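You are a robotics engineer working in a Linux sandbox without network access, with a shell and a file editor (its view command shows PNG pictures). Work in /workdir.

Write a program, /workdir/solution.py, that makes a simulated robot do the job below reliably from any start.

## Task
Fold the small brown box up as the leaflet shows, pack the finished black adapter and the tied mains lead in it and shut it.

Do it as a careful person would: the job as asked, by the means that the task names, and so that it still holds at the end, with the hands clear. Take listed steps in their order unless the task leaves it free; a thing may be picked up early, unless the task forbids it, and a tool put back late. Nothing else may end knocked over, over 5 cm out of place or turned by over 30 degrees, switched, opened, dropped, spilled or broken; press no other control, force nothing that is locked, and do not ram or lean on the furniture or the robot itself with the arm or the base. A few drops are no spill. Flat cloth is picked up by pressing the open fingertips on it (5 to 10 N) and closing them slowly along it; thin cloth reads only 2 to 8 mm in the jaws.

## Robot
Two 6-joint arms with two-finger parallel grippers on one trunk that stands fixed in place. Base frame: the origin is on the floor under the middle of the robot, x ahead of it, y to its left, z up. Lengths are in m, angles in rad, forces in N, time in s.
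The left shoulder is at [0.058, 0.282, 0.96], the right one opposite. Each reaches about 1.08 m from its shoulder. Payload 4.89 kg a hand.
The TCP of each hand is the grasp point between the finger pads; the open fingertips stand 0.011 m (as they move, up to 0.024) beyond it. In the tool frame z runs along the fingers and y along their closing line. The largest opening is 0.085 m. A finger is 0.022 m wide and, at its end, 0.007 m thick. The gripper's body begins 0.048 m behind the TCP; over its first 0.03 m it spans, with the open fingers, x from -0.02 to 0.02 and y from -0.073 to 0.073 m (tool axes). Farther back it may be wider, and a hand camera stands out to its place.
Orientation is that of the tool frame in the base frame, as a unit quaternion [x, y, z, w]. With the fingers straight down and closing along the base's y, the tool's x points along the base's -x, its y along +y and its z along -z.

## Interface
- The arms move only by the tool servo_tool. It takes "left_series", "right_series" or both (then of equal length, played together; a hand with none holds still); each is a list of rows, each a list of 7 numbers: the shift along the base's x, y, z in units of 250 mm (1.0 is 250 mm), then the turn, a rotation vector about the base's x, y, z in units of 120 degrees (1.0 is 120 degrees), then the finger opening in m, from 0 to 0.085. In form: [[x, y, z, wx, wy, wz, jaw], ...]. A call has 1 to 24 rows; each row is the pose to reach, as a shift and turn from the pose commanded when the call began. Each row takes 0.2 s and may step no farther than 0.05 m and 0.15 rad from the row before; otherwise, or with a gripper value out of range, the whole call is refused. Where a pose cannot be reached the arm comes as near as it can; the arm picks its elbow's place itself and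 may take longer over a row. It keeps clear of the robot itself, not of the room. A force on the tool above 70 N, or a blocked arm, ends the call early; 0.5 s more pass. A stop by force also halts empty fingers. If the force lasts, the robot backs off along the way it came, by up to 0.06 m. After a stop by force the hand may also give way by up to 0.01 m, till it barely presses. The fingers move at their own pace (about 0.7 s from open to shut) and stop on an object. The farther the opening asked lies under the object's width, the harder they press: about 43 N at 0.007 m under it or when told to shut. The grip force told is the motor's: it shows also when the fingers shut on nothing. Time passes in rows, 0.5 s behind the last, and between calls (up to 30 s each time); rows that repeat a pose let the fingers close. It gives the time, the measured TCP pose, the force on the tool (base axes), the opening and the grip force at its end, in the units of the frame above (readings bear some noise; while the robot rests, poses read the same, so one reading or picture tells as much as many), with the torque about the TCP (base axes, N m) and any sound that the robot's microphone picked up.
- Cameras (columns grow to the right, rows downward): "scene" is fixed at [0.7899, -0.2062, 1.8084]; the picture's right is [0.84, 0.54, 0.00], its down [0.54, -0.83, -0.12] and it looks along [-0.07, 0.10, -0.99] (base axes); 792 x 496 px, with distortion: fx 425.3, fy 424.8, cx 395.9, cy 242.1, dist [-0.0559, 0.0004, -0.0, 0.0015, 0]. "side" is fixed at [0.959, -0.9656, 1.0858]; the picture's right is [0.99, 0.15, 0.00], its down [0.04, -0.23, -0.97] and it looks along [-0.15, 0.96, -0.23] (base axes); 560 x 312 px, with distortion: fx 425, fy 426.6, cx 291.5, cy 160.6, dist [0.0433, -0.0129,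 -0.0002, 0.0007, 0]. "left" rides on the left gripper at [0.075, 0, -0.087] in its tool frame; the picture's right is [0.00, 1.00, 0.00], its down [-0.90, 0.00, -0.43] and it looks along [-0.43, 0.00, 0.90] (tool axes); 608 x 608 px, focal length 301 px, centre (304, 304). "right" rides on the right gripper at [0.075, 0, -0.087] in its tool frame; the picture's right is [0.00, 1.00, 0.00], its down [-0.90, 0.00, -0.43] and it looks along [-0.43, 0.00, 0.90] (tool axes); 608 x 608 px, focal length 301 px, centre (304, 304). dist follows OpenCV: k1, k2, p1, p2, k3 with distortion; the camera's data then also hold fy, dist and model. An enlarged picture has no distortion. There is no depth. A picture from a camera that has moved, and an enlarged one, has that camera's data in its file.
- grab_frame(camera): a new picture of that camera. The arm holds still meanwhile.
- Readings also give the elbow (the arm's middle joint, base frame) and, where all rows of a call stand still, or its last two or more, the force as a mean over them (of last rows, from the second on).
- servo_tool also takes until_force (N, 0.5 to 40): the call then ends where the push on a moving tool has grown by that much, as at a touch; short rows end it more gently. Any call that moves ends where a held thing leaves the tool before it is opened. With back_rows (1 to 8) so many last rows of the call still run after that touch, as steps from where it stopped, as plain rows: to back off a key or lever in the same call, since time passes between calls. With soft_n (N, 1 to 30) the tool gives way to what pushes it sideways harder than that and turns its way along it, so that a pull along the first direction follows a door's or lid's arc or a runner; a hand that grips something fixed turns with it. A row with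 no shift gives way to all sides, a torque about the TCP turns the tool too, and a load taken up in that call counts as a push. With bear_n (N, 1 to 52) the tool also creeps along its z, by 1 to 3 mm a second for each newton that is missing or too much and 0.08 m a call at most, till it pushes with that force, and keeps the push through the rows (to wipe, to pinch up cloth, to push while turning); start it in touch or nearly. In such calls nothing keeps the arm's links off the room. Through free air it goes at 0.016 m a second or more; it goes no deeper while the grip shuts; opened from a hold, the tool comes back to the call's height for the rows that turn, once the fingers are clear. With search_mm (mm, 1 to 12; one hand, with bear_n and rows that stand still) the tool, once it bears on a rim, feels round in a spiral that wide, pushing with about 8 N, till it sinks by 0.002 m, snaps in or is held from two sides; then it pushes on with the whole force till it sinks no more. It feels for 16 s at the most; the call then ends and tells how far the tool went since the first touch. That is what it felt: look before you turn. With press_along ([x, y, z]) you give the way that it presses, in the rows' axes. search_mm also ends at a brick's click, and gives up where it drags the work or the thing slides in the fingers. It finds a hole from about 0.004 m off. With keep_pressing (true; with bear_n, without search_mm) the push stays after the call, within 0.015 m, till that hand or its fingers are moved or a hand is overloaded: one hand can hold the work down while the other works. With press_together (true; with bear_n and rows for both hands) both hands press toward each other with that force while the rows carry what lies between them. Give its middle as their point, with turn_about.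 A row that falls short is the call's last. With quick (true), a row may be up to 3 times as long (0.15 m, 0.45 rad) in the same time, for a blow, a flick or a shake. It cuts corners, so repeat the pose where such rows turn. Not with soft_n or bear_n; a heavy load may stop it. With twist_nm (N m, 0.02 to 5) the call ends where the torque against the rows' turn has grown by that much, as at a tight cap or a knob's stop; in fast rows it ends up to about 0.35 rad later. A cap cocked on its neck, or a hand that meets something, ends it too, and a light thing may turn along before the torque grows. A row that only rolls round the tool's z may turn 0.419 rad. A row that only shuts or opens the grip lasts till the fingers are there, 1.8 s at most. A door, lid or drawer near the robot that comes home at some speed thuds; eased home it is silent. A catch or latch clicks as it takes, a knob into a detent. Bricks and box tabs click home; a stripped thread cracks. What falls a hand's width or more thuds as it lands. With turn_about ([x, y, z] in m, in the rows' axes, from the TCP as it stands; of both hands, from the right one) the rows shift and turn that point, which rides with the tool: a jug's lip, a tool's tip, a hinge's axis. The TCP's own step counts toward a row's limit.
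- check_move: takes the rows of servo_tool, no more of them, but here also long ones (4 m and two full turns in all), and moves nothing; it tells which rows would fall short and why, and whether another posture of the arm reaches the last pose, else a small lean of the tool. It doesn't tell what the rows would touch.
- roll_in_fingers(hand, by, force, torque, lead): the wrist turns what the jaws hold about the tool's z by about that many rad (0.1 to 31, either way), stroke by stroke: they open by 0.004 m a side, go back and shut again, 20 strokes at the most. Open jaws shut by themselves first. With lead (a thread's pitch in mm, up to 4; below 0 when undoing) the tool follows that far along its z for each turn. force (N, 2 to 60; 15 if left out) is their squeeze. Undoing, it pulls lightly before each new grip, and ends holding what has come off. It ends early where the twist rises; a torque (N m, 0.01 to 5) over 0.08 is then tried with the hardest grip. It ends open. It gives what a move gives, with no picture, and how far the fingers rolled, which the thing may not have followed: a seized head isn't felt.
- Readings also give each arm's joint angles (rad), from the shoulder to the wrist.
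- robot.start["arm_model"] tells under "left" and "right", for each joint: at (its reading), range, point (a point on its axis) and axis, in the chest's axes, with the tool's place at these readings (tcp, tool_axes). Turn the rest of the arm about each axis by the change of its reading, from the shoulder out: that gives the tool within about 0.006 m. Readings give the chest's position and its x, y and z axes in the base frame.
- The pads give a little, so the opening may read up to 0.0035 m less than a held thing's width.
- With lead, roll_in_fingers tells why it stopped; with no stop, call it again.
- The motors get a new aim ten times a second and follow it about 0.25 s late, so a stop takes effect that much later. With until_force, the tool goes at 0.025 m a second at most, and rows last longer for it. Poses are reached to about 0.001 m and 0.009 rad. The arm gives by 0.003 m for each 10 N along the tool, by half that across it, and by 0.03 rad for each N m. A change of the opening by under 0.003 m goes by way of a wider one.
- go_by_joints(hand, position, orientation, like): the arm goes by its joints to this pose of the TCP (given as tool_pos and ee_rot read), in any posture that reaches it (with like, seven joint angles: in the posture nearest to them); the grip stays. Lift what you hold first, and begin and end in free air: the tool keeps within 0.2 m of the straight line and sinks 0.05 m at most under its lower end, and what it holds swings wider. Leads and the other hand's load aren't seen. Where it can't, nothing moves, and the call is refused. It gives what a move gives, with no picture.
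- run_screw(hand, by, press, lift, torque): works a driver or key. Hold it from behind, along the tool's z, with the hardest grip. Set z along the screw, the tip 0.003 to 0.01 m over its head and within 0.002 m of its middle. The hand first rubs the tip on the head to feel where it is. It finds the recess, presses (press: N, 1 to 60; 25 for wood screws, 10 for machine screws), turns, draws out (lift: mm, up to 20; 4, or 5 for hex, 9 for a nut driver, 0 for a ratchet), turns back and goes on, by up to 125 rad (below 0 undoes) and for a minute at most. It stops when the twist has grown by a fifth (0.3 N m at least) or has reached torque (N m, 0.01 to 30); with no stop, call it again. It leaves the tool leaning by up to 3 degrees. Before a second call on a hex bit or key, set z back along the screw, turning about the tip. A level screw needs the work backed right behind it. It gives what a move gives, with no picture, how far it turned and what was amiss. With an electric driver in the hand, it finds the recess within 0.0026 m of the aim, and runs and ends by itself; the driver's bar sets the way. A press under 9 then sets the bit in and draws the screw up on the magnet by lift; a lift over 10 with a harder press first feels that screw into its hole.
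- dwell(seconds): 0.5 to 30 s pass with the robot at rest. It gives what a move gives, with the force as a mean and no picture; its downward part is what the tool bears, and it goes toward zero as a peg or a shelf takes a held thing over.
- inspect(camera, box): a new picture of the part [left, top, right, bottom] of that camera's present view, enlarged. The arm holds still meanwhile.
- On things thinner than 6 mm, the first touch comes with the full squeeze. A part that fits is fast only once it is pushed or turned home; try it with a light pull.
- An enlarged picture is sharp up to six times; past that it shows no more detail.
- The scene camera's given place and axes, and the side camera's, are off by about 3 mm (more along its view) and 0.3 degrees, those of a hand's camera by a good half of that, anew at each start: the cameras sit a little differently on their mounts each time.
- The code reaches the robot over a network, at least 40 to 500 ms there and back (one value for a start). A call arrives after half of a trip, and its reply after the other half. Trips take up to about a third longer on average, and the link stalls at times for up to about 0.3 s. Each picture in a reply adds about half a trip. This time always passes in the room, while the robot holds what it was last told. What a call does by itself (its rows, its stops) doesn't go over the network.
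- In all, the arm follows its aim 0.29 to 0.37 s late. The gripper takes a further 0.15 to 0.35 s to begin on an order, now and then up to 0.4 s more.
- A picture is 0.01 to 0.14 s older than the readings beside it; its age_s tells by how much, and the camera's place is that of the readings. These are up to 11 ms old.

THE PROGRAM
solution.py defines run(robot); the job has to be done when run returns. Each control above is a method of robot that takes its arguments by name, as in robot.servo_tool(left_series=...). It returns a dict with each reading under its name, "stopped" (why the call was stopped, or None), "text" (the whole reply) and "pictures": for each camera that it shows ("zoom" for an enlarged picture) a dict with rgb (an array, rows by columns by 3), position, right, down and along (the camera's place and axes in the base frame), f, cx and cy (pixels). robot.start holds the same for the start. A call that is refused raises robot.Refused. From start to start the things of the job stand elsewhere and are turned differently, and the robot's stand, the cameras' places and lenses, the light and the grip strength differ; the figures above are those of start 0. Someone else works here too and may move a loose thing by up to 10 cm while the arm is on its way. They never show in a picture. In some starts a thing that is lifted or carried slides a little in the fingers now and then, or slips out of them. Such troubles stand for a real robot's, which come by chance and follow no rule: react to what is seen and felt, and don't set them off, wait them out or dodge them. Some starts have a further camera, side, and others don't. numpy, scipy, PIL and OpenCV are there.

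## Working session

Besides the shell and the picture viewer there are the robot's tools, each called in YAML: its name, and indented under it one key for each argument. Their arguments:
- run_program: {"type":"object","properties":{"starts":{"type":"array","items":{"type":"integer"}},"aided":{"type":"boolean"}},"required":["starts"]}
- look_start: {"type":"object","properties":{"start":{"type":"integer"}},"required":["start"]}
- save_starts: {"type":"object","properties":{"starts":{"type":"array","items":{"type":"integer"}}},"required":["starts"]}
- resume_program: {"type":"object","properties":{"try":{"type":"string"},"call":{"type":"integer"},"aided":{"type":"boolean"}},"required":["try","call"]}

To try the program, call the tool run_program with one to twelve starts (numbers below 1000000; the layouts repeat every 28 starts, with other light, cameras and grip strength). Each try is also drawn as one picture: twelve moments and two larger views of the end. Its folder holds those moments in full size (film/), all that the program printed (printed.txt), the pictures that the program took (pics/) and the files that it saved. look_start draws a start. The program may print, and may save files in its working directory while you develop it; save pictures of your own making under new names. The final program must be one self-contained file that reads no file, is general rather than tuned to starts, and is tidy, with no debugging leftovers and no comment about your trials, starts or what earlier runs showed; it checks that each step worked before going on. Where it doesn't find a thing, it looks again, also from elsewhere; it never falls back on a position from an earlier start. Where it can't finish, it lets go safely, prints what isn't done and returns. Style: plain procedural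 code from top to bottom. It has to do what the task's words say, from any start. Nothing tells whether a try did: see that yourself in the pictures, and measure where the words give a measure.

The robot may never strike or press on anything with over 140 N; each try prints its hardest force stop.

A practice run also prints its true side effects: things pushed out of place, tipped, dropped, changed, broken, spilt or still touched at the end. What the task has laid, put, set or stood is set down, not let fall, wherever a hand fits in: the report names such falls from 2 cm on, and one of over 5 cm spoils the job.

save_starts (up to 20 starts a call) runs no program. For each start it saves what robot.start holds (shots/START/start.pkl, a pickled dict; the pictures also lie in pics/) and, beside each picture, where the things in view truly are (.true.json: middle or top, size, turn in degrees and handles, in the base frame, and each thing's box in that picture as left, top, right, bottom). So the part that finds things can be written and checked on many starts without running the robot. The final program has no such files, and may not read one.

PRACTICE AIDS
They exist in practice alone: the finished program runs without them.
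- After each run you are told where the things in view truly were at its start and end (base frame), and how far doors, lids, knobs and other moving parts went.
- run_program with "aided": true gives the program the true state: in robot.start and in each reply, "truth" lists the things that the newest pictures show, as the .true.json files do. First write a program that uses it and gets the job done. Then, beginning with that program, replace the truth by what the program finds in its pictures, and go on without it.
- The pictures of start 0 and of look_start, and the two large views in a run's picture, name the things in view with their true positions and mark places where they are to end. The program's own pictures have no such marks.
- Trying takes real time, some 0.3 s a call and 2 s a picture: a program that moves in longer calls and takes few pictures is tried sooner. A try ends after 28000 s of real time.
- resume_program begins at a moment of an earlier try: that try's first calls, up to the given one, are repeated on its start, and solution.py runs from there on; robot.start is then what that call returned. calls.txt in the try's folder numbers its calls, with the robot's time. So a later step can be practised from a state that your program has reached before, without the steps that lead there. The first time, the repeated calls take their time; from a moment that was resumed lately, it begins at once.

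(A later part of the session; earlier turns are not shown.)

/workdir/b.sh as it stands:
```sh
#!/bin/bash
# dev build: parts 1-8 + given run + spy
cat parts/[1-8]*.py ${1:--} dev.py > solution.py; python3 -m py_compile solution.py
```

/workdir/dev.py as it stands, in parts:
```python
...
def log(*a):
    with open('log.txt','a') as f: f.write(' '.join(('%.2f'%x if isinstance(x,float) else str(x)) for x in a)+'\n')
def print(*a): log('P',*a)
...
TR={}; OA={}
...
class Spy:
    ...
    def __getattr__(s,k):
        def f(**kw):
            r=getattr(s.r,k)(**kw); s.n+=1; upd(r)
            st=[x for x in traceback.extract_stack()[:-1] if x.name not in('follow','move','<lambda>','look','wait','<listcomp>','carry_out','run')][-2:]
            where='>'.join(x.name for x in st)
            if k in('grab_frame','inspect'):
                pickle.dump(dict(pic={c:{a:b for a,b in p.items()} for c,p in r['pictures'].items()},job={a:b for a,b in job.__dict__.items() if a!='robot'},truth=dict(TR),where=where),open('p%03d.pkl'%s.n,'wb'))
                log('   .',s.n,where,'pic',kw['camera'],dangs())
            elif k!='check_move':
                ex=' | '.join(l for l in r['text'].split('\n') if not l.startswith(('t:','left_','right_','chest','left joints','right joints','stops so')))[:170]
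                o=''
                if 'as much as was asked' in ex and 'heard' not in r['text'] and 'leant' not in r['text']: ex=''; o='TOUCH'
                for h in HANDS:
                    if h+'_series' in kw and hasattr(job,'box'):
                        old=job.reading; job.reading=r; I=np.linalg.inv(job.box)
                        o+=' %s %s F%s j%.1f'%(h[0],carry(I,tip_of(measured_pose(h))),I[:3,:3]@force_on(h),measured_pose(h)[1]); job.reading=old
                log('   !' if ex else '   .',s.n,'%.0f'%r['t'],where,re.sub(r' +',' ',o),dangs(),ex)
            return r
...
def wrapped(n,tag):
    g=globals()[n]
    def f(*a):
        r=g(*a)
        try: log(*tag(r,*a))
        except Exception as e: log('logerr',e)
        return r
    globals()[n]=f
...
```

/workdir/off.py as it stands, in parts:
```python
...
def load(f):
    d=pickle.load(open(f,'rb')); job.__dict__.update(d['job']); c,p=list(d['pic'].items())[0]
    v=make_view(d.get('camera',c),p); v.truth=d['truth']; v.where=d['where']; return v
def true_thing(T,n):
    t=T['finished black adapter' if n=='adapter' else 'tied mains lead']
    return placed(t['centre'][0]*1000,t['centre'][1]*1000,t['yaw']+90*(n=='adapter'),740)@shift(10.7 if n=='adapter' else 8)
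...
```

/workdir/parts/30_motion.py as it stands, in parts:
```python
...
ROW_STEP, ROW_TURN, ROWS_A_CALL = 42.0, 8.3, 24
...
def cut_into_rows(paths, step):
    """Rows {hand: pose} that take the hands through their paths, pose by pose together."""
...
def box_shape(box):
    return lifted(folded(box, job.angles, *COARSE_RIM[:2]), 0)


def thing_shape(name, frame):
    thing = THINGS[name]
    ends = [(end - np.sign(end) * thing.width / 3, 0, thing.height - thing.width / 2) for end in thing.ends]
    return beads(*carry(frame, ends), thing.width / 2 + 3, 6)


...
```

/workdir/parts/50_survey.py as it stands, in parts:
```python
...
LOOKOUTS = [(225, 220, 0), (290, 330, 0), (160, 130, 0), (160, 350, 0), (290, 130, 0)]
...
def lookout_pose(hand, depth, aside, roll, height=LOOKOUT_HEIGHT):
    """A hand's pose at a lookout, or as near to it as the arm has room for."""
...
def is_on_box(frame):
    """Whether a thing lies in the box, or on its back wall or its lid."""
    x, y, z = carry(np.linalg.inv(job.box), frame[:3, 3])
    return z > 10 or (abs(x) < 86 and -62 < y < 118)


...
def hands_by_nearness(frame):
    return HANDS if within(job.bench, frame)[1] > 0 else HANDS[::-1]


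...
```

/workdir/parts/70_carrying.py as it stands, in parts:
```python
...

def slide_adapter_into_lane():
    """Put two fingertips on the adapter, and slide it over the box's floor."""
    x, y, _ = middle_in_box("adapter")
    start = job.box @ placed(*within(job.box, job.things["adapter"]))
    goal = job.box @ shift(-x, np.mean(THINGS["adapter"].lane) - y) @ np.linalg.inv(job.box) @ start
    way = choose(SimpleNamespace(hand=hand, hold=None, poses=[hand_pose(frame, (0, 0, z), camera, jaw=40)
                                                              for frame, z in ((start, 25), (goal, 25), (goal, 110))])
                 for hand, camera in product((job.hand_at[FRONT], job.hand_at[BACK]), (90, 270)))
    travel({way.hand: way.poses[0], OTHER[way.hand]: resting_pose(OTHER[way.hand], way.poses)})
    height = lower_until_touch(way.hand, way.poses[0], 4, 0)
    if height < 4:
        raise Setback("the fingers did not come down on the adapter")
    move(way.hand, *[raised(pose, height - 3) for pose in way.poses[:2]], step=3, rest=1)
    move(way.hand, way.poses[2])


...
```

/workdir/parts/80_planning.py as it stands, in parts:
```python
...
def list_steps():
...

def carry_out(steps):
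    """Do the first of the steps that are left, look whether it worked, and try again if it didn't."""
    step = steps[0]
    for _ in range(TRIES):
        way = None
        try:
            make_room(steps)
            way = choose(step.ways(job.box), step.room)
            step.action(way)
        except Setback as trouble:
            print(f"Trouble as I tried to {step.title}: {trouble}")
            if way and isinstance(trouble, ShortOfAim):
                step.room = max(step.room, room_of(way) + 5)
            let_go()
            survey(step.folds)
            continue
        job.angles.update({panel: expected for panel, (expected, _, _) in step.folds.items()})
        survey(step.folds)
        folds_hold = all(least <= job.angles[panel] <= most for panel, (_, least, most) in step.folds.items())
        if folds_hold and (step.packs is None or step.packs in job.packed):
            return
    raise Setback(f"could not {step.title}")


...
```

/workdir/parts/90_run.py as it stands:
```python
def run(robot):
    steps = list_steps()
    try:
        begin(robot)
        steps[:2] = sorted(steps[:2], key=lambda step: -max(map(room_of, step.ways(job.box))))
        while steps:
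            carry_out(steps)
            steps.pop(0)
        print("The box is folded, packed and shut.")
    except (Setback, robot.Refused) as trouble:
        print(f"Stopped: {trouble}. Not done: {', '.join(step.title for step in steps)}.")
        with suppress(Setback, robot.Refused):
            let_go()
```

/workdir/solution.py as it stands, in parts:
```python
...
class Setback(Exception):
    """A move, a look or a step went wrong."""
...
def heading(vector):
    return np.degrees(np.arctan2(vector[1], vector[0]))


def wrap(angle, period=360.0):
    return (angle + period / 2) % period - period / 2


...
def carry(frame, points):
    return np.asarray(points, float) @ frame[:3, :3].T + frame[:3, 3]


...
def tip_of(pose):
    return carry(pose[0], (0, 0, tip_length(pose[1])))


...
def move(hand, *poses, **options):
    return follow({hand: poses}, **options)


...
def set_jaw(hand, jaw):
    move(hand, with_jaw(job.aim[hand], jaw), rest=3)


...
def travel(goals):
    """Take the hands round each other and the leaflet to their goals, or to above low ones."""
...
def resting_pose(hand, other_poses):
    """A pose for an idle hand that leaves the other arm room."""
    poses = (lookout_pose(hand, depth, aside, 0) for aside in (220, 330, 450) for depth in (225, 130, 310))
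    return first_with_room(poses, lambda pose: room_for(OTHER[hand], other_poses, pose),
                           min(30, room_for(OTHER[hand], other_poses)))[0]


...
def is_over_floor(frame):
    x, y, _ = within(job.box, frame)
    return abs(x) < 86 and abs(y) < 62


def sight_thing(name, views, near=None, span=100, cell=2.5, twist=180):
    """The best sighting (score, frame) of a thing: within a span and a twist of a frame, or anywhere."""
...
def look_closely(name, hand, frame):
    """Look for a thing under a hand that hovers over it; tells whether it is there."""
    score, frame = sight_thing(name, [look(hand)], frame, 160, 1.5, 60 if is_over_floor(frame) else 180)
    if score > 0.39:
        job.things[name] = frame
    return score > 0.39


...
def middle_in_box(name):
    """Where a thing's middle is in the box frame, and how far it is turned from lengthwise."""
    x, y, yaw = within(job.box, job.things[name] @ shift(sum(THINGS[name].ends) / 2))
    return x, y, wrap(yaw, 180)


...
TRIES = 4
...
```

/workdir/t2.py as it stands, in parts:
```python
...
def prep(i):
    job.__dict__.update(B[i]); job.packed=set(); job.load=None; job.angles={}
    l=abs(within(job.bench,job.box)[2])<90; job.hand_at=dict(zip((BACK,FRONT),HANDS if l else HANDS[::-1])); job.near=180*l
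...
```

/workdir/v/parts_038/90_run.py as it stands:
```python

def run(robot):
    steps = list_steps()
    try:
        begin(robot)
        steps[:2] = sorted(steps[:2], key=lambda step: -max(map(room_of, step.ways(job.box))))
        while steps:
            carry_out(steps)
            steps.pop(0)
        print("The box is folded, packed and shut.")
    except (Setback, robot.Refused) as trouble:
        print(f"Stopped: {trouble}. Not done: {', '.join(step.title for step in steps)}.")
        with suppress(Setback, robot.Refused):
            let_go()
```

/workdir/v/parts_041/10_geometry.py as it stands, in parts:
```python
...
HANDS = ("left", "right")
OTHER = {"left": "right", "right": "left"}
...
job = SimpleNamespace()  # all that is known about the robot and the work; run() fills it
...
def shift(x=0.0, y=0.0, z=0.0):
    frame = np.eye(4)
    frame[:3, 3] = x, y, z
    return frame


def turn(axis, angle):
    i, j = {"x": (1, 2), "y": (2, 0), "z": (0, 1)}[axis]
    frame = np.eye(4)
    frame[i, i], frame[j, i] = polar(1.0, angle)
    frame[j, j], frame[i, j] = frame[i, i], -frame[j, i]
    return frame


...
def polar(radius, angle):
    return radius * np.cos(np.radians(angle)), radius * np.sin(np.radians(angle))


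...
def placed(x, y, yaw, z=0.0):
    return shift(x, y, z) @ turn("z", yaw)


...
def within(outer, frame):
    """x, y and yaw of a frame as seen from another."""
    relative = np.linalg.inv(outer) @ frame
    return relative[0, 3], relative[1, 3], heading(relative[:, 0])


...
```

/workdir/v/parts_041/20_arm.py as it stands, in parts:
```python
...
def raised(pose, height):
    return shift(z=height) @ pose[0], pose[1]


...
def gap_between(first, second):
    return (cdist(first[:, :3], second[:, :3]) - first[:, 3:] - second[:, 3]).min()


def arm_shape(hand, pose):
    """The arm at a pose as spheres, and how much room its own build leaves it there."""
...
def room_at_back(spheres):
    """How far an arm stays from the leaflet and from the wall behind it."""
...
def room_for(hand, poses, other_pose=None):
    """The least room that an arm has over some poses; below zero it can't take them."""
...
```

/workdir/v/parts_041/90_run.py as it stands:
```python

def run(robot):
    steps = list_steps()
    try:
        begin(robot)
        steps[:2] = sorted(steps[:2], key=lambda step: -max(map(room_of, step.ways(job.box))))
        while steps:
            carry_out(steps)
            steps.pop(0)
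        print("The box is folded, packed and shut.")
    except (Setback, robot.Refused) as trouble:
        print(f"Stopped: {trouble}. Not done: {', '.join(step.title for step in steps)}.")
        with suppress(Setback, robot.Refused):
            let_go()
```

```bash
cd /workdir && cat > t20.py <<'E'
# dry run of all motions against the arm model
import off,traceback
from t2 import *
rng=np.random.default_rng(int(sys.argv[1]))
W={}
def follow(paths,step=ROW_STEP,rest=0,**o):
    who='>'.join([x.name for x in traceback.extract_stack()[:-1] if x.name not in('move','<lambda>','carry_out')][-2:])
    for row in cut_into_rows(paths,max(step,20)):
        job.aim.update(row)
        for h in row:
            r=room_for(h,[row[h]],job.aim[OTHER[h]])
            if r<W.get(who,(0,))[0]:
                sp,own=arm_shape(h,row[h]); W[who]=(r,'own' if own==r else 'back' if room_for(h,[row[h]])==r else 'other')
off.follow=follow; off.wait=lambda s:0; off.measured_pose=lambda h:(job.aim[h][0],job.aim[h][1] or 31*('pick_up' in [x.name for x in traceback.extract_stack()]))
off.force_on=lambda h:np.zeros(3); off.look=lambda c:None; off.locate_box=lambda *a:True; off.locate_thing=lambda *a:True
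def lc(n,h,f): job.things[n]=f; return True
off.look_closely=lc; off.lies_in_lane=lambda n:True
def lut(h,p,f,b):
    up=22*('slide_adapter_into_lane' in [x.name for x in traceback.extract_stack()]); follow({h:[raised(p,up)]}); job.clicked=True; return up
off.lower_until_touch=lut
for i in map(int,sys.argv[2:]):
    prep(i); W.clear(); t=time.time(); J=lambda s,a:placed(*rng.normal(0,s,2),rng.normal(0,a))
    job.box=job.box@J(1,.3); job.bench=job.bench@J(3,.3); job.leaflet=job.leaflet@J(3,.5); job.things={n:f@J(3,2) for n,f in job.things.items()}
    job.aim={h:lookout_pose(h,*LOOKOUTS[0]) for h in HANDS}
    steps=list_steps(); steps[:2]=sorted(steps[:2],key=lambda s:-max(map(room_of,s.ways(job.box)))); e=''
    try:
        while steps: carry_out(steps); steps.pop(0)
    except Exception as x: e='FAIL %s %r'%(steps[0].title,x)
    print(i,e,*['%s %d %s;'%(k,*v) for k,v in W.items() if v[0]<-3],'%.0fs'%(time.time()-t),flush=True)
E
(python3 t20.py 1 $(seq 0 13) > v/a.txt 2>&1 &  python3 t20.py 1 $(seq 14 27) > v/b.txt 2>&1; wait); cat v/a.txt v/b.txt | cut -c1-250
```

```text
Trouble as I tried to pack the adapter: the adapter could not be drawn within reach
Trouble as I tried to pack the adapter: the adapter could not be drawn within reach
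Trouble as I tried to pack the adapter: the adapter could not be drawn within reach
Trouble as I tried to pack the adapter: the adapter could not be drawn within reach
0 FAIL pack the adapter Setback('could not pack the adapter') 11s
Trouble as I tried to pack the adapter: the adapter could not be drawn within reach
Trouble as I tried to pack the adapter: the adapter could not be drawn within reach
Trouble as I tried to pack the adapter: the adapter could not be drawn within reach
Trouble as I tried to pack the adapter: the adapter could not be drawn within reach
1 FAIL pack the adapter Setback('could not pack the adapter') 9s
Trouble as I tried to pack the adapter: the adapter could not be drawn within reach
Trouble as I tried to pack the adapter: the adapter could not be drawn within reach
Trouble as I tried to pack the adapter: the adapter could not be drawn within reach
Trouble as I tried to pack the adapter: the adapter could not be drawn within reach
2 FAIL pack the adapter Setback('could not pack the adapter') 11s
3  6s
4  6s
5  13s
6  11s
7  6s
8  7s
Trouble as I tried to pack the adapter: the adapter could not be drawn within reach
Trouble as I tried to pack the adapter: the adapter could not be drawn within reach
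Trouble as I tried to pack the adapter: the adapter could not be drawn within reach
Trouble as I tried to pack the adapter: the adapter could not be drawn within reach
9 FAIL pack the adapter Setback('could not pack the adapter') 8s
10  10s
11  9s
12  6s
13  8s
14  6s
Trouble as I tried to pack the adapter: the adapter could not be drawn within reach
Trouble as I tried to pack the adapter: the adapter could not be drawn within reach
Trouble as I tried to pack the adapter: the adapter could not be drawn within reach
Trouble as I tried to pack the adapter: the adapter could not be drawn within reach
15 FAIL pack the adapter Setback('could not pack the adapter') 8s
Trouble as I tried to pack the adapter: the adapter could not be drawn within reach
Trouble as I tried to pack the adapter: the adapter could not be drawn within reach
Trouble as I tried to pack the adapter: the adapter could not be drawn within reach
Trouble as I tried to pack the adapter: the adapter could not be drawn within reach
16 FAIL pack the adapter Setback('could not pack the adapter') 10s
17  6s
18  11s
19  11s
20  6s
21  look_from>travel -3 own; 7s
Trouble as I tried to pack the adapter: the adapter could not be drawn within reach
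Trouble as I tried to pack the adapter: the adapter could not be drawn within reach
Trouble as I tried to pack the adapter: the adapter could not be drawn within reach
Trouble as I tried to pack the adapter: the adapter could not be drawn within reach
22 FAIL pack the adapter Setback('could not pack the adapter') 8s
Trouble as I tried to pack the adapter: the adapter could not be drawn within reach
Trouble as I tried to pack the adapter: the adapter could not be drawn within reach
Trouble as I tried to pack the adapter: the adapter could not be drawn within reach
Trouble as I tried to pack the adapter: the adapter could not be drawn within reach
23 FAIL pack the adapter Setback('could not pack the adapter') 8s
Trouble as I tried to pack the adapter: the adapter could not be drawn within reach
Trouble as I tried to pack the adapter: the adapter could not be drawn within reach
Trouble as I tried to pack the adapter: the adapter could not be drawn within reach
Trouble as I tried to pack the adapter: the adapter could not be drawn within reach
24 FAIL pack the adapter Setback('could not pack the adapter') 9s
25  6s
26  6s
Trouble as I tried to pack the adapter: the adapter could not be drawn within reach
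Trouble as I tried to pack the adapter: the adapter could not be drawn within reach
Trouble as I tried to pack the adapter: the adapter could not be drawn within reach
Trouble as I tried to pack the adapter: the adapter could not be drawn within reach
27 FAIL pack the adapter Setback('could not pack the adapter') 8s
```

```bash
cd /workdir && python3 - <<'E'
s=open('t20.py').read()
s=s.replace("for i in map(int,sys.argv[2:]):","""_rk=off.rake_nearer
def rk(name,d):
    _rk(name,d); fr=job.things[name]; u=(job.shoulder[hands_by_nearness(fr)[0]]-fr[:3,3])[:2]; job.things[name]=shift(*u/np.linalg.norm(u)*d)@fr
off.rake_nearer=rk; off.print=lambda *a:W.__setitem__(a[0][22:],(-99,''))
MOVED=[0]
def lc(n,h,f):
    if not MOVED[0] and 'pick_up' in [x.name for x in traceback.extract_stack()] and rng.random()<0.4:
        for _ in range(50):
            g=shift(*polar(rng.uniform(40,100),rng.uniform(0,360)))@f@turn('z',rng.uniform(-30,30)); sh=thing_shape(n,g); x,y,_=within(job.bench,g)
            if x>40 and abs(y)<420 and room_at_back(sh)>5 and gap_between(sh,box_shape(job.box))>5 and not is_on_box(g): f=g; MOVED[0]=(n,int(x),int(y)); break
    job.things[n]=f; return True
off.look_closely=lc
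for i in map(int,sys.argv[2:]):
    MOVED[0]=0""").replace("    print(i,e,","    if e or min([v[0] for v in W.values()]+[0])<-5: print(i,MOVED[0],e,").replace("v[0]<-3","v[0]<-5")
open('t20.py','w').write(s)
E
(timeout 550 python3 t20.py 2 $(seq 0 27) $(seq 0 13) > v/a.txt 2>&1 & timeout 550 python3 t20.py 3 $(seq 0 27) $(seq 14 27) > v/b.txt 2>&1; wait); cat v/a.txt v/b.txt | cut -c1-250
```

```text
9 ('adapter', 294, -323) FAIL pack the adapter AttributeError("'types.SimpleNamespace' object has no attribute 'robot'") pack the adapter: the arms have no room for it -99 ; 4s
22 ('adapter', 280, -335) FAIL pack the adapter AttributeError("'types.SimpleNamespace' object has no attribute 'robot'") pack the adapter: the arms have no room for it -99 ; 4s
27 ('adapter', 301, -314) FAIL pack the adapter AttributeError("'types.SimpleNamespace' object has no attribute 'robot'") pack the adapter: the arms have no room for it -99 ; 5s
21 ('adapter', 104, -316)  look_from>travel -7 own; 6s
22 ('adapter', 345, -337) FAIL pack the adapter AttributeError("'types.SimpleNamespace' object has no attribute 'robot'") pack the adapter: the arms have no room for it -99 ; 4s
15 ('adapter', 258, -319) FAIL pack the adapter AttributeError("'types.SimpleNamespace' object has no attribute 'robot'") pack the adapter: the arms have no room for it -99 ; 4s
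21 ('adapter', 136, -411)  look_from>travel -7 own; 6s
```

```bash
cd /workdir && cat > drop.py <<'E'
_sd=set_down; DROPPED=set(); TRIES=5; SEED=1
def set_down(hand,put):
    name=job.load
    if name in DROPPED or not is_over_floor(put[0]): return _sd(hand,put)
    DROPPED.add(name); rng=np.random.default_rng(int(abs(job.leaflet[0,3])*1000)+len(name)+SEED)
    y=rng.uniform(-110,-15) if within(job.box,job.aim[hand][0])[1]<0 else rng.uniform(-10,230); x=rng.uniform(-0.35,0.35)*abs(y); yaw=rng.uniform(-0.2,0.2)*abs(y)
    fr=job.box@shift(x,y)@np.linalg.inv(job.box)@put[0]@turn('z',yaw)
    travel({hand:(fr,0),OTHER[hand]:resting_pose(OTHER[hand],[raised((fr,0),100)])}); log('DROP',name,carry(np.linalg.inv(job.box),tip_of(job.aim[hand])).round(),round(yaw))
    job.load=None; set_jaw(hand,85); move(hand,raised(job.aim[hand],30)); set_jaw(hand,0)
    raise Setback('DROPPED '+where_is(name))
def where_is(name):
    t=TR['finished black adapter' if name=='adapter' else 'tied mains lead']
    return re.sub(r'\.| (?= )','',str(carry(np.linalg.inv(job.box),np.array(t['centre'])*1000).round()))+' yaw %d tilt %s BW %s'%(wrap(t['yaw']+90*(name=='adapter')-heading(job.box[:,0])),t.get('tilt'),OA.get('BW'))
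E
cat >> dev.py <<'E'
wrapped('lies_in_lane',lambda r,n:('B lane',r,np.array(middle_in_box(n)).round()))
E
./b.sh parts/90_run.py && cat drop.py >> solution.py && python3 -m py_compile solution.py && python3 - <<'E'
exec(open('/workdir/off.py').read())
v=load('/workdir/runs/041_start13/p252.pkl')
print(cut_into_rows({'left':[]},42))
job.robot=SimpleNamespace(); look=lambda h:v
print(sight_thing('adapter',[v])[0], sight_thing('lead',[v])[0])
v=load('/workdir/runs/041_start27/p259.pkl'); t=time.time(); print(look_closely('adapter','right',job.box), middle_in_box('adapter'),job.things['adapter'][2,3],time.time()-t)
v=load('/workdir/runs/041_start0/p275.pkl'); t=time.time(); print(look_closely('adapter','right',job.box), middle_in_box('adapter'),job.things['adapter'][2,3],time.time()-t)
for f in glob.glob('/workdir/runs/03[68]*/log.txt'):
    L=open(f).read().split('\n'); o=[]
    for a,b in zip(L,L[1:]):
        if 'look_closely pic' in a and 'True' in b:
            v=load(f[:-7]+'p%03d.pkl'%int(a.split()[1])); n=b.split()[1]; tf=true_thing(v.truth,n)
            if is_over_floor(tf): o.append((n[0],look_closely(n,v.camera,tf),round(job.things[n][2,3]-740)))
    print(*[x for x in o if not x[1] or x[2]>5],end='.')
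E
```

```text
[]
0.39 0.4152147
True (np.float64(6.518088435448135), np.float64(-6.523758098758776), np.float64(5.43515519817835)) 740.4362173093366 0.8802928924560547
True (np.float64(-37.13223018401368), np.float64(-12.778533083654736), np.float64(7.414176755188365)) 740.3362173093367 0.8342692852020264
..................
```

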